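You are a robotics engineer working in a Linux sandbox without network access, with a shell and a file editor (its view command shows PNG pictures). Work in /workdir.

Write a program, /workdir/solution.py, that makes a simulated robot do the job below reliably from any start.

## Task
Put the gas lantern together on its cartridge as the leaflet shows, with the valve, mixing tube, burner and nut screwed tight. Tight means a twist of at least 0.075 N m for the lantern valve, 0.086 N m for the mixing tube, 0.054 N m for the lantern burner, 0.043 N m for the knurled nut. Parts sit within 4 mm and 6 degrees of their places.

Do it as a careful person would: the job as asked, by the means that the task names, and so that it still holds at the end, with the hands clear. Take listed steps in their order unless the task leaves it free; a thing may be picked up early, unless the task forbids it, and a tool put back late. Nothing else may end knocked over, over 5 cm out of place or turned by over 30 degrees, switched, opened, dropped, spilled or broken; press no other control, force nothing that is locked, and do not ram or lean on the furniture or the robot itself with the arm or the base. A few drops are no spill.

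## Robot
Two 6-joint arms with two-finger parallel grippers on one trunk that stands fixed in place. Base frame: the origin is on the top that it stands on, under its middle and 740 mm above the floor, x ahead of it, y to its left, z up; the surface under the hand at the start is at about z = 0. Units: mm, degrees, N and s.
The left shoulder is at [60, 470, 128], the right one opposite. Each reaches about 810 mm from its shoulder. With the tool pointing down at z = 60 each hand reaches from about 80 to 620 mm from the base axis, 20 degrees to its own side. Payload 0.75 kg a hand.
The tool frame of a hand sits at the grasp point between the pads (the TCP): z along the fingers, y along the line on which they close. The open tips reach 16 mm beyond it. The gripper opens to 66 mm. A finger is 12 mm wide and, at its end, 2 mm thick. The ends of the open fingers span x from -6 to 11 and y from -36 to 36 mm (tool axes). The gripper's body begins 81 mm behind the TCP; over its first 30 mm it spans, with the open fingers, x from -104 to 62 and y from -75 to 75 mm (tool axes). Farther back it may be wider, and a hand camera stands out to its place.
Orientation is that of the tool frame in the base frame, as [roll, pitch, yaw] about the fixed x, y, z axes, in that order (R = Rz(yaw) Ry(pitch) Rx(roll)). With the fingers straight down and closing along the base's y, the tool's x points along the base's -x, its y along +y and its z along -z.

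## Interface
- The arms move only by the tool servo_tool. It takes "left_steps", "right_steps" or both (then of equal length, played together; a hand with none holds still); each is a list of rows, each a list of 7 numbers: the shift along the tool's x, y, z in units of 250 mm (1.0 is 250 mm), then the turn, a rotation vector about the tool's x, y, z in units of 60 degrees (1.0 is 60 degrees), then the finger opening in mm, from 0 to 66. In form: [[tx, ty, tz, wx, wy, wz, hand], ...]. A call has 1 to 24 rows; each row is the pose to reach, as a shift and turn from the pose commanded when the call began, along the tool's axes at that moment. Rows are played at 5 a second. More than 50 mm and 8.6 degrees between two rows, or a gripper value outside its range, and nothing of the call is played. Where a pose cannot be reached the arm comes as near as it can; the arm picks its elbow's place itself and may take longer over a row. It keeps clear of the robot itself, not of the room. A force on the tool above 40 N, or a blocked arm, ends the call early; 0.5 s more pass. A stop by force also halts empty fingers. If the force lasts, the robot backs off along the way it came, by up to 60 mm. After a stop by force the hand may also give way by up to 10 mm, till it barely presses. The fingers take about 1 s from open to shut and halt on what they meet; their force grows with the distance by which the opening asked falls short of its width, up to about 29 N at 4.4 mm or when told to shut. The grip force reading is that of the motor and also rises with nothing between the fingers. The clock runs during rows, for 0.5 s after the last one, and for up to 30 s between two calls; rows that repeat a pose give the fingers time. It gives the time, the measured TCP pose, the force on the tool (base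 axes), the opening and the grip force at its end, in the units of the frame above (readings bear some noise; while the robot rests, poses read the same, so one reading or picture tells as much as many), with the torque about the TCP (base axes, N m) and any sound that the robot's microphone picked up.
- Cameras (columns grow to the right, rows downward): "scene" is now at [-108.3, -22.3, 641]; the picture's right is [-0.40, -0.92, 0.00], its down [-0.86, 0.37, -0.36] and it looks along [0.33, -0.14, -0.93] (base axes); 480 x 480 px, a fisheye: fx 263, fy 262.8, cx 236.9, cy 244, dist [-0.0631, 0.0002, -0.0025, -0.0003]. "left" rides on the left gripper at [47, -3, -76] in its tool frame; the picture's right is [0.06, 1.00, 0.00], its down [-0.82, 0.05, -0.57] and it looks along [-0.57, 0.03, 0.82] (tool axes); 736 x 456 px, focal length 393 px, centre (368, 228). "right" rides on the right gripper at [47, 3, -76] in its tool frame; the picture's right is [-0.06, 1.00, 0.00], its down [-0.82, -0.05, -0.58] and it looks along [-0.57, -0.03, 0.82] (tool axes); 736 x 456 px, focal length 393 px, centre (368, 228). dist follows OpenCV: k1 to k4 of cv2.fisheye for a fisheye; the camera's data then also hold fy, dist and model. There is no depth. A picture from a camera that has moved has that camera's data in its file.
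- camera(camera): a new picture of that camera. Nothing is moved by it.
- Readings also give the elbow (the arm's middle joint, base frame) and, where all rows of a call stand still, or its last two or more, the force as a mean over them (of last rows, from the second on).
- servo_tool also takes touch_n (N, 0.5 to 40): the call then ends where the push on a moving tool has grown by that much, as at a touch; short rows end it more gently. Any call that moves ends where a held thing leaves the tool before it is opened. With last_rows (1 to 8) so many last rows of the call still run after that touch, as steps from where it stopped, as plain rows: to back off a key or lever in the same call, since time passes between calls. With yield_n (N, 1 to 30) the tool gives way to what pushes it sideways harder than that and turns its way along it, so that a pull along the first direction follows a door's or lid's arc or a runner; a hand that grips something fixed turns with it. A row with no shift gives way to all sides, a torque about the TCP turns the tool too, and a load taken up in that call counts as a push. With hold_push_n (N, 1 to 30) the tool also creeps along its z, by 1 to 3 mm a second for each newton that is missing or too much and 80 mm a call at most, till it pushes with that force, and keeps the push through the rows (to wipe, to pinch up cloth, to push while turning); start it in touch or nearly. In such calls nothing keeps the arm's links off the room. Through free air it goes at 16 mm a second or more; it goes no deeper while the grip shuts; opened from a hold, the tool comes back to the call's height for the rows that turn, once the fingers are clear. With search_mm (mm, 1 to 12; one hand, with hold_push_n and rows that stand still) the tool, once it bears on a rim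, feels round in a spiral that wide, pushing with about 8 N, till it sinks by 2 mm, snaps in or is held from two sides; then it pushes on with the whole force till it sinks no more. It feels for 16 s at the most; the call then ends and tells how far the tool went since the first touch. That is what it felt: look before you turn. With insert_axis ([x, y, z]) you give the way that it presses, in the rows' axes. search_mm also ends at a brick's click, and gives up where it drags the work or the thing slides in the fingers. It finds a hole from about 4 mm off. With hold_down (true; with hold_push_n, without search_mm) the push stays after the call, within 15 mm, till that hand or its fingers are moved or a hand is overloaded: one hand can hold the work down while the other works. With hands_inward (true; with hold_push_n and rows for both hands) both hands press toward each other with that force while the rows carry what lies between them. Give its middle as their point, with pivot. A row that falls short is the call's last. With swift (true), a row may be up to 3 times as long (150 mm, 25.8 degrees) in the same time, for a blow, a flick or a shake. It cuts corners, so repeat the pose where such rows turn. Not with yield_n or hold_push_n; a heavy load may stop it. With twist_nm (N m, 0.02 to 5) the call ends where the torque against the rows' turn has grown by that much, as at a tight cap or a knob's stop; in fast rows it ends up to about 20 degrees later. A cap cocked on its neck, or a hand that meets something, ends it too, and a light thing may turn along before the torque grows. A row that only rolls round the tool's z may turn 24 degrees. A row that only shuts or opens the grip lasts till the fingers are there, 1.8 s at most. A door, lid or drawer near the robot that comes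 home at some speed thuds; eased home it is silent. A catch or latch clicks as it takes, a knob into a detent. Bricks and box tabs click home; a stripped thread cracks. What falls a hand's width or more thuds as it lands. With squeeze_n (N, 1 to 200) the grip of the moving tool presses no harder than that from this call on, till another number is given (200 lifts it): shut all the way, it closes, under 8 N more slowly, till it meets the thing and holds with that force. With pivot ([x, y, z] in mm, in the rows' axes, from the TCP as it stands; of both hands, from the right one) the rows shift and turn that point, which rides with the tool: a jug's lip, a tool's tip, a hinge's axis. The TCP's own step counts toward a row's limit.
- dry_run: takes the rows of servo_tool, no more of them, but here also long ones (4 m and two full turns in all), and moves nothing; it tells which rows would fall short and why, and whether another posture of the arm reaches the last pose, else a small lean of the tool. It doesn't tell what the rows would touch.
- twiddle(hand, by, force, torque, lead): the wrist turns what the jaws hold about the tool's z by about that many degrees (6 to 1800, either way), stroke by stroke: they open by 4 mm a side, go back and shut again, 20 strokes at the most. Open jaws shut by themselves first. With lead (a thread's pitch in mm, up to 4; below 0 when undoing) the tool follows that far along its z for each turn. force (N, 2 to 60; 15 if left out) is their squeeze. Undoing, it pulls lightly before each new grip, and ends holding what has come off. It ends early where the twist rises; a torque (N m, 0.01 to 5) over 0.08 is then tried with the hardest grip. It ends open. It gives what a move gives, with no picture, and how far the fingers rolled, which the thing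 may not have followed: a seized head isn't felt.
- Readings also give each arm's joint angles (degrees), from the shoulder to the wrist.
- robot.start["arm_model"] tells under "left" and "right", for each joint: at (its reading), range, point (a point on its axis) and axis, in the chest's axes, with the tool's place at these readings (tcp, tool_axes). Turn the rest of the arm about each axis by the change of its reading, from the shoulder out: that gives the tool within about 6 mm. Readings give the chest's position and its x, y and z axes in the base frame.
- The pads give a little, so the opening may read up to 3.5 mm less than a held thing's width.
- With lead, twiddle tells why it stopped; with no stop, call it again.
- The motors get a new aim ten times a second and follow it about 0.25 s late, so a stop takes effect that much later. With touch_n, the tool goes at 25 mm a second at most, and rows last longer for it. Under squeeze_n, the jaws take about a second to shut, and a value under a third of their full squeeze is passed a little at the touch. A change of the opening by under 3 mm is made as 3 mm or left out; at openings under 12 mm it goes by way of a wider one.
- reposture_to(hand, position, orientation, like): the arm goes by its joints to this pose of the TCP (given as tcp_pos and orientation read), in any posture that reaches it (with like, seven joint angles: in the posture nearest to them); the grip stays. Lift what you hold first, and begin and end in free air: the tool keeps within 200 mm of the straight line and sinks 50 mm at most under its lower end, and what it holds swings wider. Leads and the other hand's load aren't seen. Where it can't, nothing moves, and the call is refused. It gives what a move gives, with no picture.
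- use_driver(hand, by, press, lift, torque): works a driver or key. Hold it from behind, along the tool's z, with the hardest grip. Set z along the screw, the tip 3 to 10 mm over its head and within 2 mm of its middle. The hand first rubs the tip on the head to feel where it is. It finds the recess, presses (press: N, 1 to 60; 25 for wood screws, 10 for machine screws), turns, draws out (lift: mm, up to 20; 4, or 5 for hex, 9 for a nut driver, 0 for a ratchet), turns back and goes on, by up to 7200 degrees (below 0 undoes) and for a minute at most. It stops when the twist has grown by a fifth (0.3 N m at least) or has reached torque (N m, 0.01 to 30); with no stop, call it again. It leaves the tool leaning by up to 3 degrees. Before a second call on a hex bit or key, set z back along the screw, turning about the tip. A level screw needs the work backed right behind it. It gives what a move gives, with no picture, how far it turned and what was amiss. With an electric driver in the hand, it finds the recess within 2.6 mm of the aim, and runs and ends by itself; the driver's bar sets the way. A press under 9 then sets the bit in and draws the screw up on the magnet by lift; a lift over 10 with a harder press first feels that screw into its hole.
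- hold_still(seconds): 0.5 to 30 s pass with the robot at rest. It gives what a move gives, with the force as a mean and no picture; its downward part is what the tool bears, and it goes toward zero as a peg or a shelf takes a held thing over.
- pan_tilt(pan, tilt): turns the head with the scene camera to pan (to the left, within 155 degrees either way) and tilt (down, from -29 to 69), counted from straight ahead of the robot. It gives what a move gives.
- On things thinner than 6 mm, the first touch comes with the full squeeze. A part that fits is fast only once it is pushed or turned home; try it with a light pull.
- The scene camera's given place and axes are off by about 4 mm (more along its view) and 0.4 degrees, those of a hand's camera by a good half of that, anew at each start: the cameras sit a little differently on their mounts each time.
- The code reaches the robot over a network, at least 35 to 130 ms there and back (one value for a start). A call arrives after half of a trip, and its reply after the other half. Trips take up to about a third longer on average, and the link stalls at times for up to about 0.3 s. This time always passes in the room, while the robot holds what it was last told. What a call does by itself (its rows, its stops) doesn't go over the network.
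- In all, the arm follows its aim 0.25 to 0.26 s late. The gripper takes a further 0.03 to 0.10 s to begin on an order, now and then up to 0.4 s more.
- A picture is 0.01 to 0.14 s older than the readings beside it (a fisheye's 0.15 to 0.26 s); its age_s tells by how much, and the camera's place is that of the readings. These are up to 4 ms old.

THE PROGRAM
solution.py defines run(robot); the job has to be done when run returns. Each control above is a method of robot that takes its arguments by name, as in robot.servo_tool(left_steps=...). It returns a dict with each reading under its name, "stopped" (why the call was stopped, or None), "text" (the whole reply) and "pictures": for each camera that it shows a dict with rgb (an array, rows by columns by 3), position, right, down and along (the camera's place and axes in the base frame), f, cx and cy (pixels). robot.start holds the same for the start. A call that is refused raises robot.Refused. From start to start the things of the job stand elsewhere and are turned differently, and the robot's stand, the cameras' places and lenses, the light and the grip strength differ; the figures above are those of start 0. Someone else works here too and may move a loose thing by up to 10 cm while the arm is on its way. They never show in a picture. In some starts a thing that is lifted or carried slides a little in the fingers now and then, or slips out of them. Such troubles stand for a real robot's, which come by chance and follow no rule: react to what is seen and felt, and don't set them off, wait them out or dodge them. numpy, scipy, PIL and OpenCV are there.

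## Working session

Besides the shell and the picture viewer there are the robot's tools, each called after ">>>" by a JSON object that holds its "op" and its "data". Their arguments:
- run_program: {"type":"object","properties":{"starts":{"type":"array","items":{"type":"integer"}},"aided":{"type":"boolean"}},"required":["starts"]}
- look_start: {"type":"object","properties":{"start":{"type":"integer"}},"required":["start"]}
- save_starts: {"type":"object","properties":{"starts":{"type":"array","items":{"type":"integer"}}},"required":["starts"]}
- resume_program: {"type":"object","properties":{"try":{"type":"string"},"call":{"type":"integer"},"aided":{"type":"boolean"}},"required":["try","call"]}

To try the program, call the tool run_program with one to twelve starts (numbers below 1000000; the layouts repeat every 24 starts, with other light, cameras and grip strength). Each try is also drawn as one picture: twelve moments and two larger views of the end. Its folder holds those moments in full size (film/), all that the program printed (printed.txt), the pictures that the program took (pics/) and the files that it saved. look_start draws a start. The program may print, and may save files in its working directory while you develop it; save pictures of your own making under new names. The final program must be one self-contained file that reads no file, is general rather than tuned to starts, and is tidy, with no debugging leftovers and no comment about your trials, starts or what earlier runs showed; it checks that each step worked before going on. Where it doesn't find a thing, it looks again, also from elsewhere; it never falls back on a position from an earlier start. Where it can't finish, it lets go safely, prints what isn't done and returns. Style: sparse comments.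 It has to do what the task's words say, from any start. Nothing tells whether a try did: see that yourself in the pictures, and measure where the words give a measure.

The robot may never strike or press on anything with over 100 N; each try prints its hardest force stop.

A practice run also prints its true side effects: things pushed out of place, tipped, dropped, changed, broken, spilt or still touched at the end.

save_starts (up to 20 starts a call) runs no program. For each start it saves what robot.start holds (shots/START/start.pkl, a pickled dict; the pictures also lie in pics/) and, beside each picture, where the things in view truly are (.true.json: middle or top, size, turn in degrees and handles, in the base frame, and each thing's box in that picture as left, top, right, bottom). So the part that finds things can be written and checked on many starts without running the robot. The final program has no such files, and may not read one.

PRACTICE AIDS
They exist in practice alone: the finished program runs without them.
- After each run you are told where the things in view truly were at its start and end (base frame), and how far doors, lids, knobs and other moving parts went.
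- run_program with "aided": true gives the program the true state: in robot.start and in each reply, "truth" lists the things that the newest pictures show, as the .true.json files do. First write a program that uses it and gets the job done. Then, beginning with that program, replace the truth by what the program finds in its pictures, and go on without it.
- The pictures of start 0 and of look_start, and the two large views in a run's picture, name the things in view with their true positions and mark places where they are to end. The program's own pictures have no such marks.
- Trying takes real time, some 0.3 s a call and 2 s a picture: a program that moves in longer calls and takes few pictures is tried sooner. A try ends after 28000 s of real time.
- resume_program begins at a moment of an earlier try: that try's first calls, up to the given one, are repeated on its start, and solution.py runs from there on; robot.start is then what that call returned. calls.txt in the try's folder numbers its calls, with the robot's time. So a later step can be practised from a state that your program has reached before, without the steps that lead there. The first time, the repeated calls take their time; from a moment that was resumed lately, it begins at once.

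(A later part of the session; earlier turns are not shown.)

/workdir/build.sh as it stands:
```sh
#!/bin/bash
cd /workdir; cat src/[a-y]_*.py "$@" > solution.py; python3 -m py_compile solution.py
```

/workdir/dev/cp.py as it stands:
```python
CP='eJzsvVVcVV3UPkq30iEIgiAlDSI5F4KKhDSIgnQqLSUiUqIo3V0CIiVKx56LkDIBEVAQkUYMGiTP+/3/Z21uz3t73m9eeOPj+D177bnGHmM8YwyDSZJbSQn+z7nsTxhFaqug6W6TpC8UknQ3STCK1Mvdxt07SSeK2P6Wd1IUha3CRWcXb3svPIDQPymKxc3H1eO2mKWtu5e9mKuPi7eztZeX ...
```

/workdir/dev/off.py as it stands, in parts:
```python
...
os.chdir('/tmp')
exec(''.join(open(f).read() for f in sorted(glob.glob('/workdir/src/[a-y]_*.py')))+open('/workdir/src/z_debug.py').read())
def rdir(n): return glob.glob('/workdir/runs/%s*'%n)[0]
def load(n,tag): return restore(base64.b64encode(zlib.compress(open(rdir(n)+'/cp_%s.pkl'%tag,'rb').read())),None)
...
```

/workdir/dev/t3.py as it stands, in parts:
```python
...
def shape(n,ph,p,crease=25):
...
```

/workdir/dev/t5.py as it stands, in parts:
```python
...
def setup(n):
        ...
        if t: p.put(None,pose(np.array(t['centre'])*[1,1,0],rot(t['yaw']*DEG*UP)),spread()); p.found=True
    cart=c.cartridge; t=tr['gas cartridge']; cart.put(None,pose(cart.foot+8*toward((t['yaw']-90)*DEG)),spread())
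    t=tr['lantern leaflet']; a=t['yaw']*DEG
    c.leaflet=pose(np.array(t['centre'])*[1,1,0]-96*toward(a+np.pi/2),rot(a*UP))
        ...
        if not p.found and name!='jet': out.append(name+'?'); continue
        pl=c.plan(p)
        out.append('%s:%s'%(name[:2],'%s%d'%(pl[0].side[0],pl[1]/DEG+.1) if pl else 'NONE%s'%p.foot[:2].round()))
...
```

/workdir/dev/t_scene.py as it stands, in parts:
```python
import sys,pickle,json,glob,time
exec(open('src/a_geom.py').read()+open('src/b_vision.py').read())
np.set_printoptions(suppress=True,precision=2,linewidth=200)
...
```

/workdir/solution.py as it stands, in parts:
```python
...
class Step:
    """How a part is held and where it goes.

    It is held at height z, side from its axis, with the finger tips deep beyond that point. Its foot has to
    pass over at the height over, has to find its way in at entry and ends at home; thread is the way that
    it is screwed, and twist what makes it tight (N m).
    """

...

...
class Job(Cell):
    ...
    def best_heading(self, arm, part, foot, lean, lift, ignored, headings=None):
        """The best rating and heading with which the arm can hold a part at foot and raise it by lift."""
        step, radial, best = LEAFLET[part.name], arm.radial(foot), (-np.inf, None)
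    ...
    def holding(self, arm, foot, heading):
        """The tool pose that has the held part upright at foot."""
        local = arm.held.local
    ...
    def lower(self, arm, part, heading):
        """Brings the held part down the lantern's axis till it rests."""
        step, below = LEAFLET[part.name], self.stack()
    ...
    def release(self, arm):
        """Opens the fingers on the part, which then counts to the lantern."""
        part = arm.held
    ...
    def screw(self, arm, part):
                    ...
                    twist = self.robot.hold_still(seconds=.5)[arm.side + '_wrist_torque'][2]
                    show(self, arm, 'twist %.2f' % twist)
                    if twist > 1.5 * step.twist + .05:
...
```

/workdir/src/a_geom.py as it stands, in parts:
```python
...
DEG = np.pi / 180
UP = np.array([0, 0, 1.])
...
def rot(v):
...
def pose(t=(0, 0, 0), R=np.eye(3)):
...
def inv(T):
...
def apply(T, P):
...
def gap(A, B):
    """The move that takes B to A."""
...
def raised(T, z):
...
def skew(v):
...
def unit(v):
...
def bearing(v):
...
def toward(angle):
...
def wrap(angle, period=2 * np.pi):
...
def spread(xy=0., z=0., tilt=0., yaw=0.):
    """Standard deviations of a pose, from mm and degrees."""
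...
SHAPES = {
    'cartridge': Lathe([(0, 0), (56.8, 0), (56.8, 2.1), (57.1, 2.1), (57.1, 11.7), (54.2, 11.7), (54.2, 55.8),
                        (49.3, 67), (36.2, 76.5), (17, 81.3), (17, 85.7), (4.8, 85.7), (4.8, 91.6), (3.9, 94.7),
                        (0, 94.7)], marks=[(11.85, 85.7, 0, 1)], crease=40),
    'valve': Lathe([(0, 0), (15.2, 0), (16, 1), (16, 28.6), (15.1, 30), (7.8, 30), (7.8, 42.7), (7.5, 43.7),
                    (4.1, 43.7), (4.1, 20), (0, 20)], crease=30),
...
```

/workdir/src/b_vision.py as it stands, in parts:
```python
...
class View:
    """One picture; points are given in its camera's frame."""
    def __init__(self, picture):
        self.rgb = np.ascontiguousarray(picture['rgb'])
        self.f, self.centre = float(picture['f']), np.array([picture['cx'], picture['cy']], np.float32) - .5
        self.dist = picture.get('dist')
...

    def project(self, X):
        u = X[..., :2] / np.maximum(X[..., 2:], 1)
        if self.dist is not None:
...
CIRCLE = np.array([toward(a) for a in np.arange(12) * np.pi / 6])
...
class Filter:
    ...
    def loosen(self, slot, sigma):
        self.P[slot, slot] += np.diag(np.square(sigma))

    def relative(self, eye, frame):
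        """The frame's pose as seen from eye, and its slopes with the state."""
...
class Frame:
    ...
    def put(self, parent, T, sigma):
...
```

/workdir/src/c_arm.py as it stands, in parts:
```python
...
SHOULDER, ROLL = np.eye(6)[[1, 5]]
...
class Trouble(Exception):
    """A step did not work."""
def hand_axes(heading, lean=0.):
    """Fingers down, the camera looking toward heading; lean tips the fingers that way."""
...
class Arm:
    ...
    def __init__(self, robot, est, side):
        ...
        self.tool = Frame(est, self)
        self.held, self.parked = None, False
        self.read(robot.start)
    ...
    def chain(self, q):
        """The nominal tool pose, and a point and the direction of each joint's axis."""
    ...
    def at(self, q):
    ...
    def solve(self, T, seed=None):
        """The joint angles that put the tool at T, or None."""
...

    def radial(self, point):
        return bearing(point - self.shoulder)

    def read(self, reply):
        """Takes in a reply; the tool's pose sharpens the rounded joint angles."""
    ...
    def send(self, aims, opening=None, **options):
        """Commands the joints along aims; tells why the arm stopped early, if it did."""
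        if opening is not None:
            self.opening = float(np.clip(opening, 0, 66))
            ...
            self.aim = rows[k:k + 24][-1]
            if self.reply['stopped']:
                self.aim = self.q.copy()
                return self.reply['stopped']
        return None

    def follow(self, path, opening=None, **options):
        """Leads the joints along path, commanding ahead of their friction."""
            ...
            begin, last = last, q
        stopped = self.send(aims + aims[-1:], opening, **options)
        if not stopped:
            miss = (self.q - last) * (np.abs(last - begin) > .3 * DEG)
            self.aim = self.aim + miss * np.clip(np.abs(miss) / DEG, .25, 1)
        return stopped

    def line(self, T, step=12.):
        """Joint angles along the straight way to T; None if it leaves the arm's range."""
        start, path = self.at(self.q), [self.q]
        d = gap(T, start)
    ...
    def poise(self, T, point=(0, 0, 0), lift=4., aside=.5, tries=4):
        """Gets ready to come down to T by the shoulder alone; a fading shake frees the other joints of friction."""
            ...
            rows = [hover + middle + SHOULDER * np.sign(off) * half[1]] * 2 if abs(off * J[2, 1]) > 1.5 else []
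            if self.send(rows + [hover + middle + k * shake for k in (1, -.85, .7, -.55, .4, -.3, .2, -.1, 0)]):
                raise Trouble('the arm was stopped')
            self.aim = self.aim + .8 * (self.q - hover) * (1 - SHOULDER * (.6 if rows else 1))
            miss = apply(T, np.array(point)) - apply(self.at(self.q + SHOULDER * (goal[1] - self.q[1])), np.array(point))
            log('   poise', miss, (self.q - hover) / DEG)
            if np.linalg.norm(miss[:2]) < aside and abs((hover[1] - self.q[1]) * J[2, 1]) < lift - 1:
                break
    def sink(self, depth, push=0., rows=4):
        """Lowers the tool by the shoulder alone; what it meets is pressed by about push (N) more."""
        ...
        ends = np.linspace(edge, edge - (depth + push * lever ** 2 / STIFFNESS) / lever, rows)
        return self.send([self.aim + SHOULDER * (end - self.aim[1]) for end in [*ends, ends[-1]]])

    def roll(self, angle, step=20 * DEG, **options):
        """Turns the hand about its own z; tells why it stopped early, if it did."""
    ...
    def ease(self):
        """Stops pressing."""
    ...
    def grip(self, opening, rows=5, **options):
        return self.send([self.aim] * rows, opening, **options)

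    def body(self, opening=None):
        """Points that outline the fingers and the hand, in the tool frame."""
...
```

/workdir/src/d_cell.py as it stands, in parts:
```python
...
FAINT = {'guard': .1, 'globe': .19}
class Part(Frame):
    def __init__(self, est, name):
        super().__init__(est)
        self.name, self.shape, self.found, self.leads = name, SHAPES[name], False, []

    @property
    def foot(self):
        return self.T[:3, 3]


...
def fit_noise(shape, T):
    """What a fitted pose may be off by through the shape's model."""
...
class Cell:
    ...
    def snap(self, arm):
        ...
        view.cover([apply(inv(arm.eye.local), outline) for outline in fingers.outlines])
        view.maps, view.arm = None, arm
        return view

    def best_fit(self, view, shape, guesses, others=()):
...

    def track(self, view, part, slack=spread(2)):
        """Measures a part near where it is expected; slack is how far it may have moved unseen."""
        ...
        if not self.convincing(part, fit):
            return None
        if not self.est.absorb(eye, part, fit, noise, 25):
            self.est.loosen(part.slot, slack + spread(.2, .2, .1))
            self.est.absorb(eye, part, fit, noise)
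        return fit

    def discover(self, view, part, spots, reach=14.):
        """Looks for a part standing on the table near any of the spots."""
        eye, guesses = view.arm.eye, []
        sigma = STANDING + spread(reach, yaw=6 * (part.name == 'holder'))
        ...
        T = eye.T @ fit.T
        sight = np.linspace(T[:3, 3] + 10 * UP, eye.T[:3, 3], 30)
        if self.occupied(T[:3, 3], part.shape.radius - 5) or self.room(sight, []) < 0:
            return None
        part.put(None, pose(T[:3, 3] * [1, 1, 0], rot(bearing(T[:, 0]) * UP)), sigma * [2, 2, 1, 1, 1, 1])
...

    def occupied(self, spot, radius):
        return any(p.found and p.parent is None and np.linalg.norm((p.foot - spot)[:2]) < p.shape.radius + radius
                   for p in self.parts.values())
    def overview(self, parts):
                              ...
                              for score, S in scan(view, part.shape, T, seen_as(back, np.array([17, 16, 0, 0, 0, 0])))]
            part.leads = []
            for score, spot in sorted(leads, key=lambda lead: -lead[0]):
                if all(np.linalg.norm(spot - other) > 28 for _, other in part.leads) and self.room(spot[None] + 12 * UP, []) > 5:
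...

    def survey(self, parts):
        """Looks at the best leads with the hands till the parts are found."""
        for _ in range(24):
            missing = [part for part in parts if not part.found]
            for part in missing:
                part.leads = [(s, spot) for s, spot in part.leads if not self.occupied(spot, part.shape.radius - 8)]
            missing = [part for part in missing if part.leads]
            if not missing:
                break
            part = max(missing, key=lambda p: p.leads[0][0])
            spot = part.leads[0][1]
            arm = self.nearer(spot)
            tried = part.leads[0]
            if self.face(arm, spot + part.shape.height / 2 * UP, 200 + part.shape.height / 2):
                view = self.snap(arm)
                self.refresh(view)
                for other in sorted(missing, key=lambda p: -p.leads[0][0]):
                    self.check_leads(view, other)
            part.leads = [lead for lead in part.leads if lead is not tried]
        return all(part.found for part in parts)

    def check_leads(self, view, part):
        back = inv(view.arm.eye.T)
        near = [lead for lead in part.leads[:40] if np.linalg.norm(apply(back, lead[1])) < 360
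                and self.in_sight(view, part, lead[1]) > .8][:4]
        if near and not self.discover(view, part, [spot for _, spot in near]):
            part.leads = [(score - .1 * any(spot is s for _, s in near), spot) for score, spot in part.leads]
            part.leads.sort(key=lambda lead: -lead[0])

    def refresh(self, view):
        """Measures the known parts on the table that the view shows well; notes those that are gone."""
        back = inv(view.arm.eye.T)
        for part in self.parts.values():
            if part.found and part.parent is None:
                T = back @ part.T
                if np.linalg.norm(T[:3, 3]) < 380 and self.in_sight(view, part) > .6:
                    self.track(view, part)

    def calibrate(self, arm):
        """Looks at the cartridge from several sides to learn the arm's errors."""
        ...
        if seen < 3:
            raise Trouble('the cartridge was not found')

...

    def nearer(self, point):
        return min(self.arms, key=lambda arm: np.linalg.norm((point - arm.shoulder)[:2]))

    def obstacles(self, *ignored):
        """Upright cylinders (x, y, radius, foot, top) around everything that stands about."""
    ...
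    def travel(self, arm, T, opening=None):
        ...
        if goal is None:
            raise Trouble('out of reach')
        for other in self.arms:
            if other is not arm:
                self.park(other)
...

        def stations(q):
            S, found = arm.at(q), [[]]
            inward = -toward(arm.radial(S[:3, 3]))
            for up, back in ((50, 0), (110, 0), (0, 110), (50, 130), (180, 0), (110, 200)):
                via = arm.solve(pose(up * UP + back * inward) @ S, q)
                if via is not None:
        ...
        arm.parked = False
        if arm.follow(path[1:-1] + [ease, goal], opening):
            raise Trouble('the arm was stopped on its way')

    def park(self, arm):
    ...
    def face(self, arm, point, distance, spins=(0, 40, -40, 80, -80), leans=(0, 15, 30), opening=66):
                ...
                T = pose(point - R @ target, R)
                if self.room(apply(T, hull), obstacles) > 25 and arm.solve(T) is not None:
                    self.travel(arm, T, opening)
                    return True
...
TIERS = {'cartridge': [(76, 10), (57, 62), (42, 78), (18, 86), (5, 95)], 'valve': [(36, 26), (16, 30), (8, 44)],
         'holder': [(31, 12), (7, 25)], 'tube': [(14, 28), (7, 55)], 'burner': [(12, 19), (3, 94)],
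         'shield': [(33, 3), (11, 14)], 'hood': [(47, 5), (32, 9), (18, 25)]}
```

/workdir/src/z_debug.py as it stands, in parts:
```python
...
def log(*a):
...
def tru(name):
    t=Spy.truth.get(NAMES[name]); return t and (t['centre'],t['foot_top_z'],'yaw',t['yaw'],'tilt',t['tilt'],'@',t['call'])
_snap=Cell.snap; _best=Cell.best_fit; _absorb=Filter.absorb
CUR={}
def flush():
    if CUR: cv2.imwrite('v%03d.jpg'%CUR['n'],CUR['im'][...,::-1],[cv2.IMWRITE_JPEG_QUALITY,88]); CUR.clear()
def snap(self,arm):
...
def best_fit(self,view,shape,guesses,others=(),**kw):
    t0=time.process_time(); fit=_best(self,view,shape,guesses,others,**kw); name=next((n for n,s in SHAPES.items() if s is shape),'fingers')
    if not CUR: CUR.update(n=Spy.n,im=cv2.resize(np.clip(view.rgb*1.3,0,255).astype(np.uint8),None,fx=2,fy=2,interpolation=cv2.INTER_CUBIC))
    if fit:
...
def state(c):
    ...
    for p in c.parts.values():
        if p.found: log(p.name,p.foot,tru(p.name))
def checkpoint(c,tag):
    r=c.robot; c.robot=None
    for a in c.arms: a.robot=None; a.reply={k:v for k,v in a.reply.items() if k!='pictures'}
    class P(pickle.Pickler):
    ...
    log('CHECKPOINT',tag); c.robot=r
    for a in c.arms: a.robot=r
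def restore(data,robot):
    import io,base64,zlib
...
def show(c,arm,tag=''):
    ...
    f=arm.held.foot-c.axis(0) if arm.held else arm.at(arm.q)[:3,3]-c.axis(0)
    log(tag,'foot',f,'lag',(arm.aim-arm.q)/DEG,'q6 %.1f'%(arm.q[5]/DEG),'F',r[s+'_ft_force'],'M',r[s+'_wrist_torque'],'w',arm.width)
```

```bash
cd /workdir && cp -r src src_v1 && python3 - <<'E'
def sub(f,a,b,n=1):
    s=open(f).read(); assert s.count(a)>=1,(f,a); open(f,'w').write(s.replace(a,b) if n==0 else s.replace(a,b,n))
f='src/b_vision.py'
sub(f,"""        self.rgb = np.ascontiguousarray(picture['rgb'])
""","""        self.picture, self.rgb = picture, np.ascontiguousarray(picture['rgb'])
""")
sub(f,"""    def project(self, X):
""","""    def halved(self):
        half = View(dict(self.picture, rgb=cv2.resize(self.rgb, None, fx=.5, fy=.5, interpolation=cv2.INTER_AREA),
                         **{key: self.picture[key] / 2 for key in ('f', 'cx', 'cy')}))
        half.blind |= self.blind[::2, ::2]
        return half

    def project(self, X):
""")
sub(f,"""        self.P[slot, slot] += np.diag(np.square(sigma))
""","""        root = np.diag(sigma) if sigma.ndim == 1 else sigma
        self.P[slot, slot] += root @ root.T
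""")
f='src/c_arm.py'
sub(f,"""            log('   poise', miss, (self.q - hover) / DEG)
""","""            log('   poise', miss, (self.q - hover) / DEG)  #D
""")
sub(f,"""    def radial(self, point):
""","""    def within_reach(self, T):
        \"\"\"T, with the tool leaning outward about its finger tips if the arm needs that.\"\"\"
        tips = apply(T, 16 * UP)
        for lean in range(0, 40, 2):
            leaning = pose(tips, rot(lean * DEG * toward(self.radial(tips) - np.pi / 2))) @ pose(-tips) @ T
            if self.solve(leaning) is not None:
                return leaning
        raise Trouble('out of reach')

    def radial(self, point):
""")
sub(f,'''        """Commands the joints along aims; tells why the arm stopped early, if it did."""
''','''        """Commands the joints along aims."""
''')
sub(f,"""            if self.reply['stopped']:
                self.aim = self.q.copy()
                return self.reply['stopped']
        return None

    def follow(self, path, opening=None, **options):""","""            if self.reply['stopped']:
                self.aim = self.q.copy()
                raise Trouble(self.reply['stopped'])

    def follow(self, path, opening=None):""")
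sub(f,"""        stopped = self.send(aims + aims[-1:], opening, **options)
        if not stopped:
            miss = (self.q - last) * (np.abs(last - begin) > .3 * DEG)
            self.aim = self.aim + miss * np.clip(np.abs(miss) / DEG, .25, 1)
        return stopped
""","""        self.send(aims + aims[-1:], opening)
        miss = (self.q - last) * (np.abs(last - begin) > .3 * DEG)
        self.aim = self.aim + miss * np.clip(np.abs(miss) / DEG, .25, 1)
""")
sub(f,"""    def line(self, T, step=12.):
        \"\"\"Joint angles along the straight way to T; None if it leaves the arm's range.\"\"\"
""","""    def glide(self, T, step=12.):
        \"\"\"Goes straight to T.\"\"\"
""")
sub(f,"""                return None
        return path[1:]

    def glide(self, T, step=12., opening=None, **options):
        path = self.line(T, step)
        if path is None:
            raise Trouble('out of reach')
        return self.follow(path, opening, **options)
""","""                raise Trouble('out of reach')
        self.follow(path[1:])
""")
sub(f,"""            if self.send(rows + [hover + middle + k * shake for k in (1, -.85, .7, -.55, .4, -.3, .2, -.1, 0)]):
                raise Trouble('the arm was stopped')
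""","""            self.send(rows + [hover + middle + k * shake for k in (1, -.85, .7, -.55, .4, -.3, .2, -.1, 0)])
""")
sub(f,"        return self.send([self.aim + SHOULDER","        self.send([self.aim + SHOULDER")
sub(f,"        return self.send([self.aim] * rows","        self.send([self.aim] * rows")
sub(f,"self.held, self.parked = None, False","self.held, self.parked, self.view = None, False, None")

f='src/d_cell.py'
sub(f,"""        self.name, self.shape, self.found, self.leads = name, SHAPES[name], False, []

    @property
    def foot(self):
        return self.T[:3, 3]
""","""        self.name, self.shape = name, SHAPES[name]
        self.found = self.done = False
        self.leads, self.last, self.misses = [], None, 0

    @property
    def foot(self):
        return self.T[:3, 3]

    @property
    def middle(self):
        return apply(self.T, self.shape.height / 2 * UP)

    @property
    def slack(self):
        \"\"\"How far it may have moved unseen: on the table, on another part or in the fingers.\"\"\"
        if self.parent is None:
            return np.diag(spread(2, .1, .05, 2))
        if isinstance(self.parent, Part):
            return np.diag(spread(1, 1.5, 1.2, 2))
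        lever = np.eye(6)
        lever[:3, 3:] = -skew(self.local[:3, 3] - 14 * UP)
        return lever * np.r_[1.5, .3, 1.5, np.radians([.8, 2, .8])]

    def lose(self):
        self.found, self.misses, self.last = False, 0, self.foot * [1, 1, 0]
        self.leads = [(1, self.last)]
""")
sub(f,"""        view.maps, view.arm = None, arm
        return view
""","""        view.maps, view.arm, arm.view = None, arm, view
        return view
""")
s=open(f).read()
a=s.index("    def track(self"); b=s.index("    def discover(self")
s=s[:a]+'''    def track(self, view, part):
        """Measures a part near where it is expected; tells whether it was seen there."""
        eye, mover = view.arm.eye, self.cartridge if part.done else part
        T, H = self.est.relative(eye, part)
        noise, others = fit_noise(part.shape, T), self.in_front(view, part, T)
        cov, slack, scale = H @ self.est.P @ H.T + noise, H[:, mover.slot] @ mover.slack, 1
        fit = self.best_fit(view, part.shape, [(T, cov + slack @ slack.T)], others)
        if not self.convincing(part, fit, .55):
            far = self.best_fit(view.halved(), part.shape, [(T, cov + 12 * slack @ slack.T)], others)
            far = far and self.best_fit(view, part.shape, [(far.T, cov + slack @ slack.T)], others)
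            if self.convincing(part, far, .47) and (fit is None or far.score > fit.score + .06):
                fit, scale = far, 3.5
        if not self.convincing(part, fit):
            return False
        if not self.est.absorb(eye, part, fit, noise, 25):
            if not self.convincing(part, fit, .45):
                return False
            self.est.loosen(mover.slot, scale * mover.slack)
            self.est.absorb(eye, part, fit, noise)
        part.misses = 0
        return True

'''+s[b:]
open(f,'w').write(s)
sub(f,"""        sight = np.linspace(T[:3, 3] + 10 * UP, eye.T[:3, 3], 30)
        if self.occupied(T[:3, 3], part.shape.radius - 5) or self.room(sight, []) < 0:
""","""        if self.occupied(T[:3, 3], part.shape.radius - 5) or self.screened(view, T[:3, 3]):
""")
sub(f,"""    def occupied(self, spot, radius):
""","""    def screened(self, view, spot):
        \"\"\"Tells whether the mast or the leaflet stands between the camera and a spot.\"\"\"
        return self.room(np.linspace(spot + 10 * UP, view.arm.eye.T[:3, 3], 30), []) < 0

    def occupied(self, spot, radius):
""")
sub(f,"""            part.leads = []
            for score, spot in sorted(""","""            if part.last is not None:
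                leads = [(score + .1 * (np.linalg.norm(spot - part.last) < 125), spot) for score, spot in leads]
                fair = sorted(score for score, _ in leads)[-8]
                leads += [(fair, part.last + 56 * spot) for spot in [0 * UP, *CIRCLE[::2], *1.75 * CIRCLE[1::2]]]
            part.leads = []
            for score, spot in sorted(""")
s=open(f).read()
a=s.index("    def survey(self"); b=s.index("    def calibrate(self")
s=s[:a]+'''    def survey(self, parts):
        """Looks at the best leads with the hands till the parts are found."""
        for _ in range(6 + len(parts)):
            for part in parts:
                part.leads = [(s, spot) for s, spot in part.leads if not self.occupied(spot, part.shape.radius - 8)]
            missing = sorted((part for part in parts if part.leads and not part.found), key=lambda p: -p.leads[0][0])
            if not missing:
                break
            part, tried = missing[0], missing[0].leads[0]
            arms = sorted(self.arms, key=lambda arm: np.linalg.norm(tried[1] - arm.shoulder))
            for arm in arms:
                if not arm.held and self.face(arm, tried[1] + part.shape.height / 2 * UP, 205 + part.shape.height / 2):
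                    view = self.snap(arm)
                    self.refresh(view)
                    for other in missing:
                        self.check_leads(view, other)
                    break
            part.leads = [lead for lead in part.leads if lead is not tried]

    def check_leads(self, view, part):
        back = inv(view.arm.eye.T)
        near = [lead for lead in part.leads[:40] if np.linalg.norm(apply(back, lead[1])) < 360
                and self.in_sight(view, part, lead[1]) > .8][:5]
        if near and not self.discover(view, part, [spot for _, spot in near]):
            part.leads = [(score - .1 * any(spot is s for _, s in near), spot) for score, spot in part.leads]
            part.leads.sort(key=lambda lead: -lead[0])

    def refresh(self, view, but=None):
        """Measures the known parts on the table that the view shows well; notes those that are gone."""
        for part in self.parts.values():
            if part.found and part.parent is None and part is not but:
                distance, share = np.linalg.norm(part.foot - view.arm.eye.T[:3, 3]), self.in_sight(view, part)
                if distance < 380 and share > .6 and not self.screened(view, part.foot) and not self.track(view, part):
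                    part.misses += distance < 330 and share > .8
                    if part.misses > 1:
                        log('GONE', part.name)  #D
                        part.lose()

'''+s[b:]
a=s.index("    def nearer(self"); b=s.index("    def obstacles(self")
s=s[:a]+s[b:]
open(f,'w').write(s)
sub(f,"""        def stations(q):
            S, found = arm.at(q), [[]]
            inward = -toward(arm.radial(S[:3, 3]))
            for up, back in ((50, 0), (110, 0), (0, 110), (50, 130), (180, 0), (110, 200)):
""","""        def stations(q):
            S, found = arm.at(q), [[]]
            inward, level = -toward(arm.radial(S[:3, 3])), max(arm.at(arm.q)[2, 3], T[2, 3]) + 20 - S[2, 3]
            for up, back in ((50, 0), (110, 0), (level, 0), (0, 110), (50, 130), (180, 0), (110, 200)):
""")
sub(f,"""        if arm.follow(path[1:-1] + [ease, goal], opening):
            raise Trouble('the arm was stopped on its way')
""","""        log('   travel spare %.0f via %d' % (best[0], len(path) - 2))  #D
        arm.follow([via for via in path[1:-1] for _ in range(2)] + [ease, goal], opening)
""")
sub(f,"""                if self.room(apply(T, hull), obstacles) > 25 and arm.solve(T) is not None:
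""","""                P = apply(T, hull)
                if self.room(P, obstacles) > 25 and P[:, 2].min() > 110 and arm.solve(T) is not None:
""")
sub(f,"'burner': [(12, 19), (3, 94)]","'burner': [(12, 19), (7, 94)]")
E
cat > src/e_job.py <<'E'


# ---------------------------------------------------------------- the job

class Step:
    """How a part is held and where it goes.

    The finger tips take it at the height tips, side from its axis, and then read width. It is centred on the part
    onto; its foot has to find its way in at the heights gates and ends at home. twist (N m) makes a thread tight.
    """

    def __init__(self, onto, tips, width, opening, gates, home, twist=0., side=0., squeeze=200, leans=(0, 15, 30, 45)):
        self.onto, self.tips, self.width, self.opening, self.side = onto, tips, width, opening, side
        self.gates, self.home, self.twist, self.squeeze, self.leans = gates, home, twist, squeeze, np.radians(leans)
        self.rest = home + 3.2 * (twist > 0)

    def tool(self, foot, heading, lean):
        R, x = hand_axes(heading, lean), 7.5 * np.sin(lean)
        return pose(foot + (self.tips + (7.5 - x) * np.sin(lean)) * UP + R @ [-x, self.side, -16], R)


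LEAFLET = {
    'valve': Step('cartridge', 32.5, 14.9, 30, [95], 86, twist=.075),
    'jet': Step('valve', 10, 11, 26, [129.5], 120.5),
    'seat': Step('valve', 9.5, 1.1, 16, [141.5, 129.5], 116.3, side=40.9),
    'tube': Step('valve', 9, 26.6, 42, [141.5, 129.5], 119.2, twist=.086),
    'burner': Step('tube', 6, 23, 40, [174], 165.2, twist=.054),
    'mantle': Step('burner', 10, 27.3, 42, [259], 184, squeeze=4),
    'guard': Step('seat', 61, 3, 16, [130.5, 124.5], 118.5, side=36.2, leans=(45, 55, 65)),
    'globe': Step('seat', 77, 58.5, 66, [190.5, 124.8], 118.5, squeeze=20, leans=(15, 30, 45, 55, 65)),
    'shield': Step('burner', 5.5, 21.4, 38, [259], 218.5),
    'hood': Step('burner', 15, 35.2, 52, [259], 226),
    'nut': Step('burner', 3.5, 25, 40, [259], 250, twist=.043),
}
FEELERS = [0 * UP, 0 * UP, *1.7 * CIRCLE[[0, 6, 2, 8, 4, 10]], *3.2 * CIRCLE[[1, 7, 3, 9, 5, 11]]]


class Job(Cell):
    def stack(self):
        return [self.cartridge] + [part for part in self.parts.values() if part.parent is self.cartridge]

    def top(self):
        return max(part.foot[2] + part.shape.height for part in self.stack())

    def axis(self, part, z):
        """The point at the height z on the axis that a part is to be centred on."""
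        base = self.parts[LEAFLET[part.name].onto]
        return apply(base.T, (z - base.foot[2]) * UP)

    # ---- planning

    def best_heading(self, arm, part, foot, lean, lift, ignored, headings=None):
        """The best rating and heading with which the arm can hold a part at foot and raise it by lift."""
        step, radial, best = LEAFLET[part.name], arm.radial(foot), (-np.inf, None)
        hull, obstacles = arm.body(step.opening), self.obstacles(part, *ignored)
        for heading in radial + np.arange(-165, 166, 15) * DEG if headings is None else headings:
            T = step.tool(foot, heading, lean)
            P = apply(T, hull)
            room = min(P[hull[:, 2] < -30, 2].min(), *(self.room(P + z * UP, obstacles) for z in (0, 30, 60)))
            rating = min(room, 22) - 3 * abs(wrap(heading - radial)) - 6 * lean
            if room > 0 and rating > best[0]:
                ends = [arm.solve(raised(T, z)) for z in (0, lift)]
                if all(q is not None for q in ends):
                    strain = max(6 * abs(q[3]) + 20 * max(40 * DEG - q[2], 0) for q in ends)
                    best = max(best, (rating - strain, heading))
        return best

    def plan(self, part):
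        """The arm that is to take a part, its lean, and its headings at the part and at the lantern."""
        step, best = LEAFLET[part.name], (-np.inf, None)
        flats = bearing(part.T[:, 0]) + np.arange(6) * np.pi / 3 if part.name == 'jet' else None
        near = self.stack() if part.parent is self.cartridge else [part.parent]
        for arm in self.arms:
            for lean in step.leans:
                there = self.best_heading(arm, part, self.axis(part, step.home), lean, self.top() - step.home + 16,
                                          self.stack())
                if there[0] + 22 > best[0]:
                    here = self.best_heading(arm, part, part.foot, lean, 20, near, flats)
                    rating = here[0] + there[0] - 6 * (step.twist * lean > 0)
                    if rating > best[0]:
                        best = (rating, (arm, lean, here[1], there[1]))
        if best[1] is None:
            raise Trouble('no arm can take it to the lantern')
        log('plan', part.name, '%.1f' % best[0], best[1][0].side, np.degrees(best[1][1:]))  #D
        return best[1]

    def holding(self, arm, foot, heading):
        """The tool pose that has the held part upright at foot."""
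        local = arm.held.local
        up = local[:3, 2]
        side = unit(np.array([0, 1., 0]) - up[1] * up)
        R = rot(heading * UP) @ np.array([np.cross(side, up), side, up])
        return pose(foot - R @ local[:3, 3], R)

    def marks(self, view):
        """The firm parts of the lantern that a view shows best, each with its share in sight."""
        shares = [(self.in_sight(view, part), part) for part in self.stack()
                  if part is self.cartridge or part.done and part.name not in FAINT]
        return sorted((pair for pair in shares if pair[0] > .15), key=lambda pair: -pair[0])[:3]

    def vantage(self, arm, T, heading):
        """A pose beside T from which the camera shows the lantern past the load."""
        now, best = arm.q, (-np.inf, T)
        hull, obstacles = self.hull(arm), self.obstacles()
        for distance in arm.held.shape.radius + np.array([25, 70, 130, 200]):
            for turn in np.radians([0, 40, -40, 80, -80]):
                S = pose(-distance * toward(heading + turn)) @ T
                q = arm.solve(S)
                if q is not None and self.room(apply(S, hull), obstacles) > 10:
                    arm.q = q
                    rating = min(sum(share for share, _ in self.marks(arm.view)), 1.3) - distance / 250
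                    arm.q = now
                    best = max(best, (rating, S), key=lambda pair: pair[0])
        log('   vantage %.2f' % best[0], best[1][:3, 3] - T[:3, 3])  #D
        return best[1]

    # ---- handling

    def watch(self, arm, part):
        """Measures a part and the lantern in a new picture; tells for each whether it was seen."""
        view = self.snap(arm)
        if part is arm.held:
            self.est.loosen(part.slot, .2 * part.slack)
            return self.track(view, part), any([self.track(view, mark) for _, mark in self.marks(view)])
        lantern = any([self.track(view, mark) for _, mark in self.marks(view)])
        return self.track(view, part), lantern

    def straddle(self, arm, part, heading, lean):
        """Brings the open fingers down around a part."""
        step, holder = LEAFLET[part.name], self.parts['holder']
        sought, high = holder if part.parent is holder else part, max(part.shape.height - step.tips + 8, 20)
        above = raised(step.tool(part.foot, heading, lean), high) @ pose(-40 * UP)
        self.travel(arm, arm.within_reach(above), step.opening)
        for z in (high, 5):
            view = self.snap(arm)
            if not self.track(view, sought):
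                self.withdraw(arm, 50)
                sought.lose()
                raise Trouble('it is not where it was')
            if z == high:
                self.refresh(view, sought)
            arm.glide(arm.within_reach(raised(step.tool(part.foot, heading, lean), z)), 8)

    def close_on(self, arm, part, heading, lean):
        step = LEAFLET[part.name]
        T = step.tool(part.foot, heading, lean)
        arm.poise(T, (0, 0, 14))
        arm.sink(arm.at(arm.q)[2, 3] - T[2, 3])
        arm.ease()
        arm.grip(0, 7, squeeze_n=step.squeeze)
        log('   closed', gap(arm.at(arm.q), T)[:3], 'width', arm.width)  #D
        if abs(arm.width - step.width) > 2.5:
            arm.grip(step.opening)
            self.withdraw(arm, part.shape.height - step.tips + 30)
            raise Trouble('the fingers did not get hold of it')
        held = inv(arm.tool.T) @ part.T
        held[1, 3] = -step.side
        part.put(arm.tool, held, .6 * spread(1, 1, 1, 1))
        self.est.loosen(part.slot, .7 * part.slack)
        arm.held, arm.grasp = part, arm.width

    def take(self, arm, part, heading, lean):
        self.straddle(arm, part, heading, lean)
        part.last = part.foot
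        self.close_on(arm, part, heading, lean)
        self.withdraw(arm, 35)
        seen = self.track(self.snap(arm), part)
        log('held', seen, part.local[:3, 3], np.degrees(np.arcsin(part.local[:2, 2])), 'width', arm.width, tru(part.name))  #D
        if not seen and part.name not in FAINT:
            raise Trouble('it is not seen in the hand')

    def withdraw(self, arm, distance):
        """Takes an empty hand back along its fingers, and a load straight up till it is clear of the lantern."""
        T = arm.at(arm.q)
        if arm.held is None:
            arm.glide(arm.within_reach(T @ pose(-distance * UP)))
            return
        if np.linalg.norm((arm.held.foot - self.cartridge.foot)[:2]) < 25:
            distance = max(self.top() + 12 - arm.held.foot[2], 1)
        arm.glide(arm.within_reach(raised(T, distance)))

    def lower(self, arm, part, heading):
        """Brings the held part down the lantern's axis till it rests."""
        step, shift = LEAFLET[part.name], FEELERS[0]

        def aim(z):
            return self.holding(arm, self.axis(part, z) + shift, heading)

        self.travel(arm, self.vantage(arm, arm.within_reach(aim(self.top() + 14)), heading))
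        held, lantern = self.watch(arm, part)
        show(self, arm, 'vantage %s %s' % (held, lantern))  #D
        if not held:
            raise Trouble('it is not seen in the hand')
        if not lantern:
            self.cartridge.lose()
            raise Trouble('the lantern is not where it was')
        arm.glide(arm.within_reach(raised(arm.at(arm.q), max(self.top() + 12 - part.foot[2], 1))))
        arm.glide(arm.within_reach(aim(self.top() + 11)))
        for gate in step.gates:
            if part.foot[2] > gate + 16:
                arm.glide(aim(gate + 6), 6)
            self.watch(arm, part)
            for shift in FEELERS:
                arm.poise(aim(gate), part.local[:3, 3])
                arm.sink(part.foot[2] - gate + 5, 1)
                show(self, arm, 'gate')  #D
                if part.foot[2] < gate - 2.5:
                    break
                arm.glide(aim(gate + 5))
                self.watch(arm, part)
            else:
                raise Trouble('it does not go on')
        if part.foot[2] > step.rest + 12:
            self.watch(arm, part)
            if part.foot[2] > step.gates[-1] - 1:
                raise Trouble('it slid in the fingers')
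            arm.glide(aim(step.rest + 6), 6)
            arm.poise(aim(step.rest), part.local[:3, 3], tries=1)
        arm.sink(max(part.foot[2] - step.rest, 0), 2.5)
        show(self, arm, 'rests')  #D

    def release(self, arm):
        """Opens the fingers on the part, which then counts to the lantern."""
        part, step = arm.held, LEAFLET[arm.held.name]
        T, arm.held = inv(self.cartridge.T) @ part.T, None
        play = 1.2 if part.name in FAINT else .3
        part.put(self.cartridge, pose(T[2, 3] * UP, rot(bearing(T[:, 0]) * UP)), spread(play, 1.5, .6))
        self.est.loosen(self.cartridge.slot, spread(.7))
        arm.ease()
        arm.grip(step.opening)

    def leave(self, arm, part):
        self.release(arm)
        self.withdraw(arm, min(part.shape.height - LEAFLET[part.name].tips, 50) + 22)

    def tighten(self, arm, step):
        """Turns the held part on by one stroke; tells whether it got tight."""
        end = 162 * DEG
        arm.sink(0, 5)
        for _ in range(5):
            if end - arm.sense * arm.q[5] < 3 * DEG or not arm.roll(end - arm.sense * arm.q[5], 7 * DEG, twist_nm=.09):
                break
            arm.sink(0, 10)
            for _ in range(4):
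                arm.roll(1.2 * DEG)
                twist = self.robot.hold_still(seconds=.5)[arm.side + '_wrist_torque'][2]
                show(self, arm, 'twist %.2f' % twist)  #D
                if twist > 1.5 * step.twist + .05:
                    return True
        show(self, arm, 'stroke')  #D
        return False

    def screw(self, arm, part):
        """Turns a part that rests on its thread clockwise, stroke by stroke, till it is tight."""
        step, foot = LEAFLET[part.name], part.foot
        if arm.held and not (np.abs(part.local[:2, 2]).max() < 1.5 * DEG and abs(part.local[0, 3]) < 2):
            self.leave(arm, part)
        if not arm.held:
            rating, heading, arm = max(((*self.best_heading(arm, part, foot, 0, 6, self.stack()), arm)
                                        for arm in self.arms), key=lambda choice: choice[0])
            if heading is None:
                raise Trouble('no arm can turn it')
            self.straddle(arm, part, heading, 0)
            self.close_on(arm, part, heading, 0)
        for _ in range(7):
            try:
                tight = self.tighten(arm, step)
            finally:
                self.release(arm)
            if tight:
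                self.withdraw(arm, min(part.shape.height - step.tips, 50) + 22)
                return arm
            arm.roll(-168 * DEG - arm.sense * arm.q[5])
            self.watch(arm, part)
            log('   now at', part.local[:3, 3], tru(part.name), tru('cartridge'))  #D
            self.close_on(arm, part, bearing(-arm.at(arm.q)[:, 0]), 0)
        self.leave(arm, part)
        raise Trouble('it does not get tight')

    def inspect(self, arm, part):
        """Looks at a part on the lantern, from other sides too if need be; tells whether it is home."""
        step, seen = LEAFLET[part.name], False
        for spins in (None, (0, 25, -25), (45, 25), (-45, -25)):
            distance = 165 + self.top() - part.middle[2] + part.shape.radius / 2
            if spins is None or self.face(arm, part.middle, distance, spins, (15, 30, 45, 60)):
                if self.watch(arm, part)[0]:
                    seen, T = True, part.local
                    log('inspect', T[:3, 3] - step.home * UP, np.degrees(T[:2, 2]), tru(part.name), tru('cartridge'))  #D
                    if abs(T[2, 3] - step.home) < 2.2 and np.hypot(*T[:2, 3]) < 3.2 and T[2, 2] > np.cos(4 * DEG):
                        return True
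        if not seen:
            part.lose()
        return False

    # ---- the whole

    def search(self):
        """Looks for all parts that are not known."""
        missing = [part for part in self.parts.values() if not part.found and part.name != 'jet']
        if not missing:
            return
        for arm in self.arms:
            self.park(arm)
        self.overview(missing)
        if self.cartridge.last is None and not self.cartridge.found:
            for arm in self.arms:
                self.calibrate(arm)
        self.survey([part for part in missing if part.name != 'globe'])
        self.survey([part for part in missing if part.name == 'globe'])
        state(self)  #D

    def mount(self, part):
        step = LEAFLET[part.name]
        self.search()
        needed = self.parts['holder'] if part.parent is self.parts['holder'] else part
        if not (needed.found and self.cartridge.found):
            raise Trouble('it was not found' if self.cartridge.found else 'the cartridge was not found')
        arm = next((arm for arm in self.arms if arm.held), None)
        if step.twist and part.parent is self.cartridge and part.local[2, 3] < step.rest + 1.5:
            arm = self.arms[0]
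        else:
            if arm is None:
                arm, lean, here, arm.heading = self.plan(part)
                self.take(arm, part, here, lean)
                part.found = True
                checkpoint(self, part.name + '_held')  #D
            self.lower(arm, part, arm.heading)
        if step.twist:
            arm = self.screw(arm, part)
        else:
            self.leave(arm, part)
        if not self.inspect(arm, part):
            raise Trouble('it does not sit right')
        part.done = True

    def recover(self):
        """Frees the hands after a step has failed, and finds out whether a load is still held."""
        for arm in self.arms:
            part = arm.held
            if part is None:
                continue
            if arm.width > arm.grasp - 1:
                self.withdraw(arm, 20)
                continue
            over = np.linalg.norm((part.foot - self.cartridge.foot)[:2]) < 15
            self.leave(arm, part)
            if over:
                part.put(self.cartridge, pose(LEAFLET[part.name].rest * UP), spread(.5, 1.5, .6))
                self.inspect(arm, part)
            else:
                part.lose()

    def assemble(self):
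        self.parts['jet'].put(self.parts['holder'], pose(4 * UP), spread(.1, .2, .3))
        for name in LEAFLET:
            part = self.parts[name]
            for _ in range(4):
                if part.done:
                    break
                try:
                    self.mount(part)
                    checkpoint(self, name)  #D
                except Trouble as trouble:
                    print('%s: %s' % (name, trouble))
                    trouble_seen(self, name, trouble)  #D
                    self.recover()
            if not part.done:
                return
E
python3 - <<'E'
f='/workdir/src/z_debug.py'
s=open(f).read()
s=s.replace("    for a in c.arms: a.robot=None; a.reply=","    views=[a.view for a in c.arms]\n    for a in c.arms: a.view=None; a.robot=None; a.reply=")
s=s.replace("    for a in c.arms: a.robot=r\n","    for a,v in zip(c.arms,views): a.robot=r; a.view=v\n")
s=s.replace("if not CUR: CUR.update(n=Spy.n,im=","if view.size[0]<400: return fit\n    if not CUR: CUR.update(n=Spy.n,im=")
s=s.replace("[cv2.IMWRITE_JPEG_QUALITY,88]","[cv2.IMWRITE_JPEG_QUALITY,75]")
s=s.replace("return t and (t['centre'],t['foot_top_z'],'yaw',t['yaw'],'tilt',t['tilt'],'@',t['call'])","return t and 'T(%s z%s y%s t%s @%s)'%(t['centre'][:2],t['foot_top_z'],t['yaw'],t['tilt'],t['call'])")
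s=s.replace("'F',r[s+'_ft_force'],'M',r[s+'_wrist_torque'],'w',arm.width)","'Mz',r[s+'_wrist_torque'][2],'w',arm.width,*(['in',arm.held.local[:3,3],np.degrees(np.arcsin(arm.held.local[:2,2])),tru(arm.held.name)] if arm.held and 'vantage' in tag else []))")
s=s.replace("'lag',(arm.aim-arm.q)/DEG,","'lag1 %.1f'%((arm.aim-arm.q)[1]/DEG),")
s=s.replace("if p.found: log(p.name,p.foot,tru(p.name))","if not p.done and p.name!='jet': log('   ',p.name,p.foot[:2] if p.found else 'MISSING',tru(p.name))")
s+='''def trouble_seen(c,name,trouble):
    import traceback
    log('TROUBLE',name,trouble,'<',' '.join(f.name for f in traceback.extract_tb(trouble.__traceback__)),'w',[a.width for a in c.arms])
    if Spy.truth:
        c.robot.camera(camera='scene'); log('   truth',tru(name),tru('cartridge'))
'''
open(f,'w').write(s)
E
cat > dev/x6.py <<'E'
def run(robot):
    robot=Spy(robot)
    try:
        c=restore(CP,robot) if 'CP' in globals() else Job(robot)
        c.assemble()
        for a in c.arms: c.park(a)
        robot.camera(camera='scene')
        log('END',[n for n in LEAFLET if not c.parts[n].done],'cpu',time.process_time())
        for n in NAMES: log('   ',n,tru(n))
    finally: flush()
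E
sed -i "s/    t=tr\['lantern leaflet'\]; a=t/    t=tr.get('lantern leaflet',dict(yaw=-90,centre=[900,0,0])); a=t/; s/        pl=c.plan(p)/        try: pl=c.plan(p)\n        except Trouble: pl=None/" dev/t5.py; time python3 dev/t5.py
```

```text
0 [170.  -0.] va:l0 je:l0 se:l0 tu:l0 bu:l0 ma:l15 gu:l45 gl:r30 sh:r15 ho:r15 nu:r15
1 [170.  -0.] va:l0 je:l15 se:l0 tu:l0 bu:l0 ma:l15 gu:r45 gl:r30 sh:r15 ho:r15 nu:r15
2 [170.  50.] va:l30 je:l0 se:l0 tu:l0 bu:l0 ma:l0 gu:l45 gl:r30 sh:l0 ho:r30 nu:r30
3 [170.  -0.] va:r0 je:l0 se:l0 tu:l0 bu:l0 ma:l15 gu:l45 gl:r30 sh:r15 ho:r15 nu:r45
4 [170.  -0.] va:l45 je:l0 se:l0 tu:l0 bu:l0 ma:l15 gu:l45 gl:r30 sh:r15 ho:r15 nu:r15
5 [170.  -0.] va:l0 je:l0 se:l0 tu:l0 bu:l0 ma:l15 gu:l45 gl:r30 sh:r15 ho:r15 nu:r15
6 [170.  -0.] va:r0 je:l15 se:l0 tu:l0 bu:l0 ma:l15 gu:l45 gl:r30 sh:r15 ho:r15 nu:r30
7 [170.  50.] va:l45 je:l0 se:l0 tu:l0 bu:l0 ma:l0 gu:l45 gl:r30 sh:l0 ho:r30 nu:r30
8 [170.  50.] va:l30 je:l0 se:l0 tu:l0 bu:l0 ma:l0 gu:l45 gl:r30 sh:l15 ho:r30 nu:l15
9 [170.  -0.] va:l45 je:l0 se:l0 tu:l0 bu:l0 ma:l15 gu:l45 gl:r30 sh:r30 ho:r15 nu:r15
10 [ 129. -100.] va:r0 je:r0 se:r0 tu:r0 bu:r0 ma:r0 gu:l45 gl:r45 sh:r0 ho:r30 nu:r0
11 [170.  -0.] va:l0 je:l0 se:l0 tu:l0 bu:l0 ma:l15 gu:l45 gl:r30 sh:r30 ho:r15 nu:r30
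12 [170.  -0.] va:l0 je:l0 se:l0 tu:l0 bu:l0 ma:l15 gu:l45 gl:r30 sh:r15 ho:r15 nu:r45
13 [170.  -0.] va:l0 je:l0 se:l0 tu:l0 bu:l0 ma:l15 gu:l45 gl:r30 sh:r15 ho:r15 nu:r30
14 [170.  -0.] va:r0 je:l0 se:l0 tu:l0 bu:l0 ma:l15 gu:l45 gl:r30 sh:r15 ho:r15 nu:r15
15 [170.  -0.] va:l45 je:l0 se:l0 tu:l0 bu:l0 ma:l15 gu:l45 gl:r30 sh:r15 ho:r15 nu:r30
16 [170.  -0.] va:l0 je:l15 se:l0 tu:l0 bu:l0 ma:l15 gu:l45 gl:r30 sh:r15 ho:r15 nu:r15
17 [170.  -0.] va:l30 je:l0 se:l0 tu:l0 bu:l0 ma:l15 gu:l45 gl:r30 sh:r15 ho:r15 nu:r15
18 [170.  -0.] va:l0 je:l30 se:l0 tu:l0 bu:l0 ma:l15 gu:r45 gl:r30 sh:l15 ho:r15 nu:r15
19 [170.  -0.] va:l0 je:l0 se:l0 tu:l0 bu:l0 ma:l15 gu:l45 gl:r30 sh:r15 ho:r15 nu:r15
20 [170.  -0.] va:l0 je:l15 se:l0 tu:l0 bu:l0 ma:l15 gu:l45 gl:r30 sh:r30 ho:r15 nu:r15
21 [170.  -0.] va:l0 je:l0 se:l0 tu:l0 bu:l0 ma:l15 gu:r45 gl:r30 sh:r15 ho:r15 nu:r15
22 [170.  -0.] va:l0 je:l0 se:l0 tu:l30 bu:l0 ma:l15 gu:l45 gl:r30 sh:r15 ho:r15 nu:r15
23 [170.  -0.] va:l0 je:l0 se:l0 tu:l0 bu:l0 ma:l15 gu:l45 gl:r30 sh:r15 ho:r15 nu:r15
real	2m14.944s
user	2m14.172s
sys	0m0.175s
```

```bash
cd /workdir && cat > dev/x7.py <<'E'
def run(robot):
    robot=Spy(robot); c=Job(robot); arm=c.arms[0]
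    for a in c.arms: c.park(a)
    # picture of the mast from the side
    c.travel(arm,pose([60,230,200],hand_axes(-100*DEG,40*DEG))); robot.camera(camera='left')
    c.travel(arm,pose([200,100,230],hand_axes(-150*DEG,40*DEG))); robot.camera(camera='left')
    c.travel(arm,pose([20,200,150],hand_axes(-90*DEG,0)))
    back=inv(arm.chain(arm.aim)[0]); first=True
    for ang in (95,60):
      for hd in (-90,-45,0,45,90,135):
        rows=[]; ds=list(range(190,60,-6))
        for d in ds:
            T=pose(d*toward(ang*DEG)+48*UP,hand_axes(hd*DEG)); g=gap(back@T,np.eye(4))
            rows.append([*(g[:3]/250).tolist(),*(g[3:]/(60*DEG)).tolist(),30])
        try: r=robot.r.dry_run(left_steps=rows)
        except robot.Refused as e: log('refused',e); continue
        rooms=[round(c.room(apply(pose(d*toward(ang*DEG)+48*UP,hand_axes(hd*DEG)),arm.body(30)),[])) for d in ds]
        log(ang,hd,r['text'][:420]); log('    ',list(zip(range(1,24),ds,rooms))[8::2])
E
./build.sh src/z_debug.py dev/x7.py
```

```text
(no output)
```

>>> {"op": "run_program", "data": {"starts": [0]}}

```text
start 0: the program crashed; ended at 16 s after 7 calls; force stops 0; side effects: none; picture: runs/019_start0/film.png
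truly, at the start (base frame, mm): globe seat middle [1.0, 225.0, 8.0], turned -90.0 degrees; mesh mantle middle [272.0, 276.0, 15.0], turned -87.0 degrees; wire guard middle [267.0, -214.0, 36.0], turned -82.0 degrees; glass globe middle [265.0, -318.0, 50.0], turned -88.0 degrees; heat shield middle [125.0, -134.0, 7.0], turned -90.0 degrees; lantern hood middle [150.0, -314.0, 13.0], turned -77.0 degrees; lantern valve middle [93.0, 201.0, 22.0], turned -87.0 degrees; mixing tube middle [265.0, 188.0, 28.0], turned -87.0 degrees; lantern burner middle [356.0, 257.0, 47.0], turned -89.0 degrees; knurled nut middle [13.0, -180.0, 10.0], turned -110.0 degrees; gas cartridge middle [178.0, 0.0, 48.0], turned -90.0 degrees; lantern leaflet middle [433.0, -369.0, 133.0], turned -89.0 degrees; jet holder middle [169.0, 204.0, 6.0], turned -77.0 degrees
truly, at the end (base frame, mm): globe seat middle [1.0, 225.0, 8.0], turned -90.0 degrees; mesh mantle middle [272.0, 276.0, 15.0], turned -87.0 degrees; wire guard middle [267.0, -214.0, 36.0], turned -82.0 degrees; glass globe middle [265.0, -318.0, 50.0], turned -88.0 degrees; heat shield middle [125.0, -134.0, 7.0], turned -90.0 degrees; lantern hood middle [150.0, -314.0, 13.0], turned -77.0 degrees; lantern valve middle [93.0, 201.0, 22.0], turned -87.0 degrees; mixing tube middle [265.0, 188.0, 28.0], turned -87.0 degrees; lantern burner middle [356.0, 257.0, 47.0], turned -89.0 degrees; knurled nut middle [13.0, -180.0, 10.0], turned -110.0 degrees; gas cartridge middle [178.0, 0.0, 48.0], turned -90.0 degrees; jet holder middle [169.0, 204.0, 6.0], turned -77.0 degrees; lantern leaflet middle [433.0, -369.0, 133.0], turned -89.0 degrees
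Traceback (most recent call last):
  File "solution.py", line 1505, in run
    c.travel(arm,pose([20,200,150],hand_axes(-90*DEG,0)))
    ~~~~~~~~^^^^^^^^^^^^^^^^^^^^^^^^^^^^^^^^^^^^^^^^^^^^^
  File "solution.py", line 1018, in travel
    arm.follow([via for via in path[1:-1] for _ in range(2)] + [ease, goal], opening)
    ~~~~~~~~~~^^^^^^^^^^^^^^^^^^^^^^^^^^^^^^^^^^^^^^^^^^^^^^^^^^^^^^^^^^^^^^^^^^^^^^^
  File "solution.py", line 625, in follow
    self.send(aims + aims[-1:], opening)
    ~~~~~~~~~^^^^^^^^^^^^^^^^^^^^^^^^^^^
  File "solution.py", line 608, in send
    self.read(self.robot.servo_tool(**{self.side + '_steps': steps}, **options))
              ~~~~~~~~~~~~~~~~~~~~~^^^^^^^^^^^^^^^^^^^^^^^^^^^^^^^^^^^^^^^^^^^^
  File "solution.py", line 1434, in call
    out=f(**kw); Spy.n+=1; s.take(out)
Refused: row 2 steps farther than a row can; nothing moved
```

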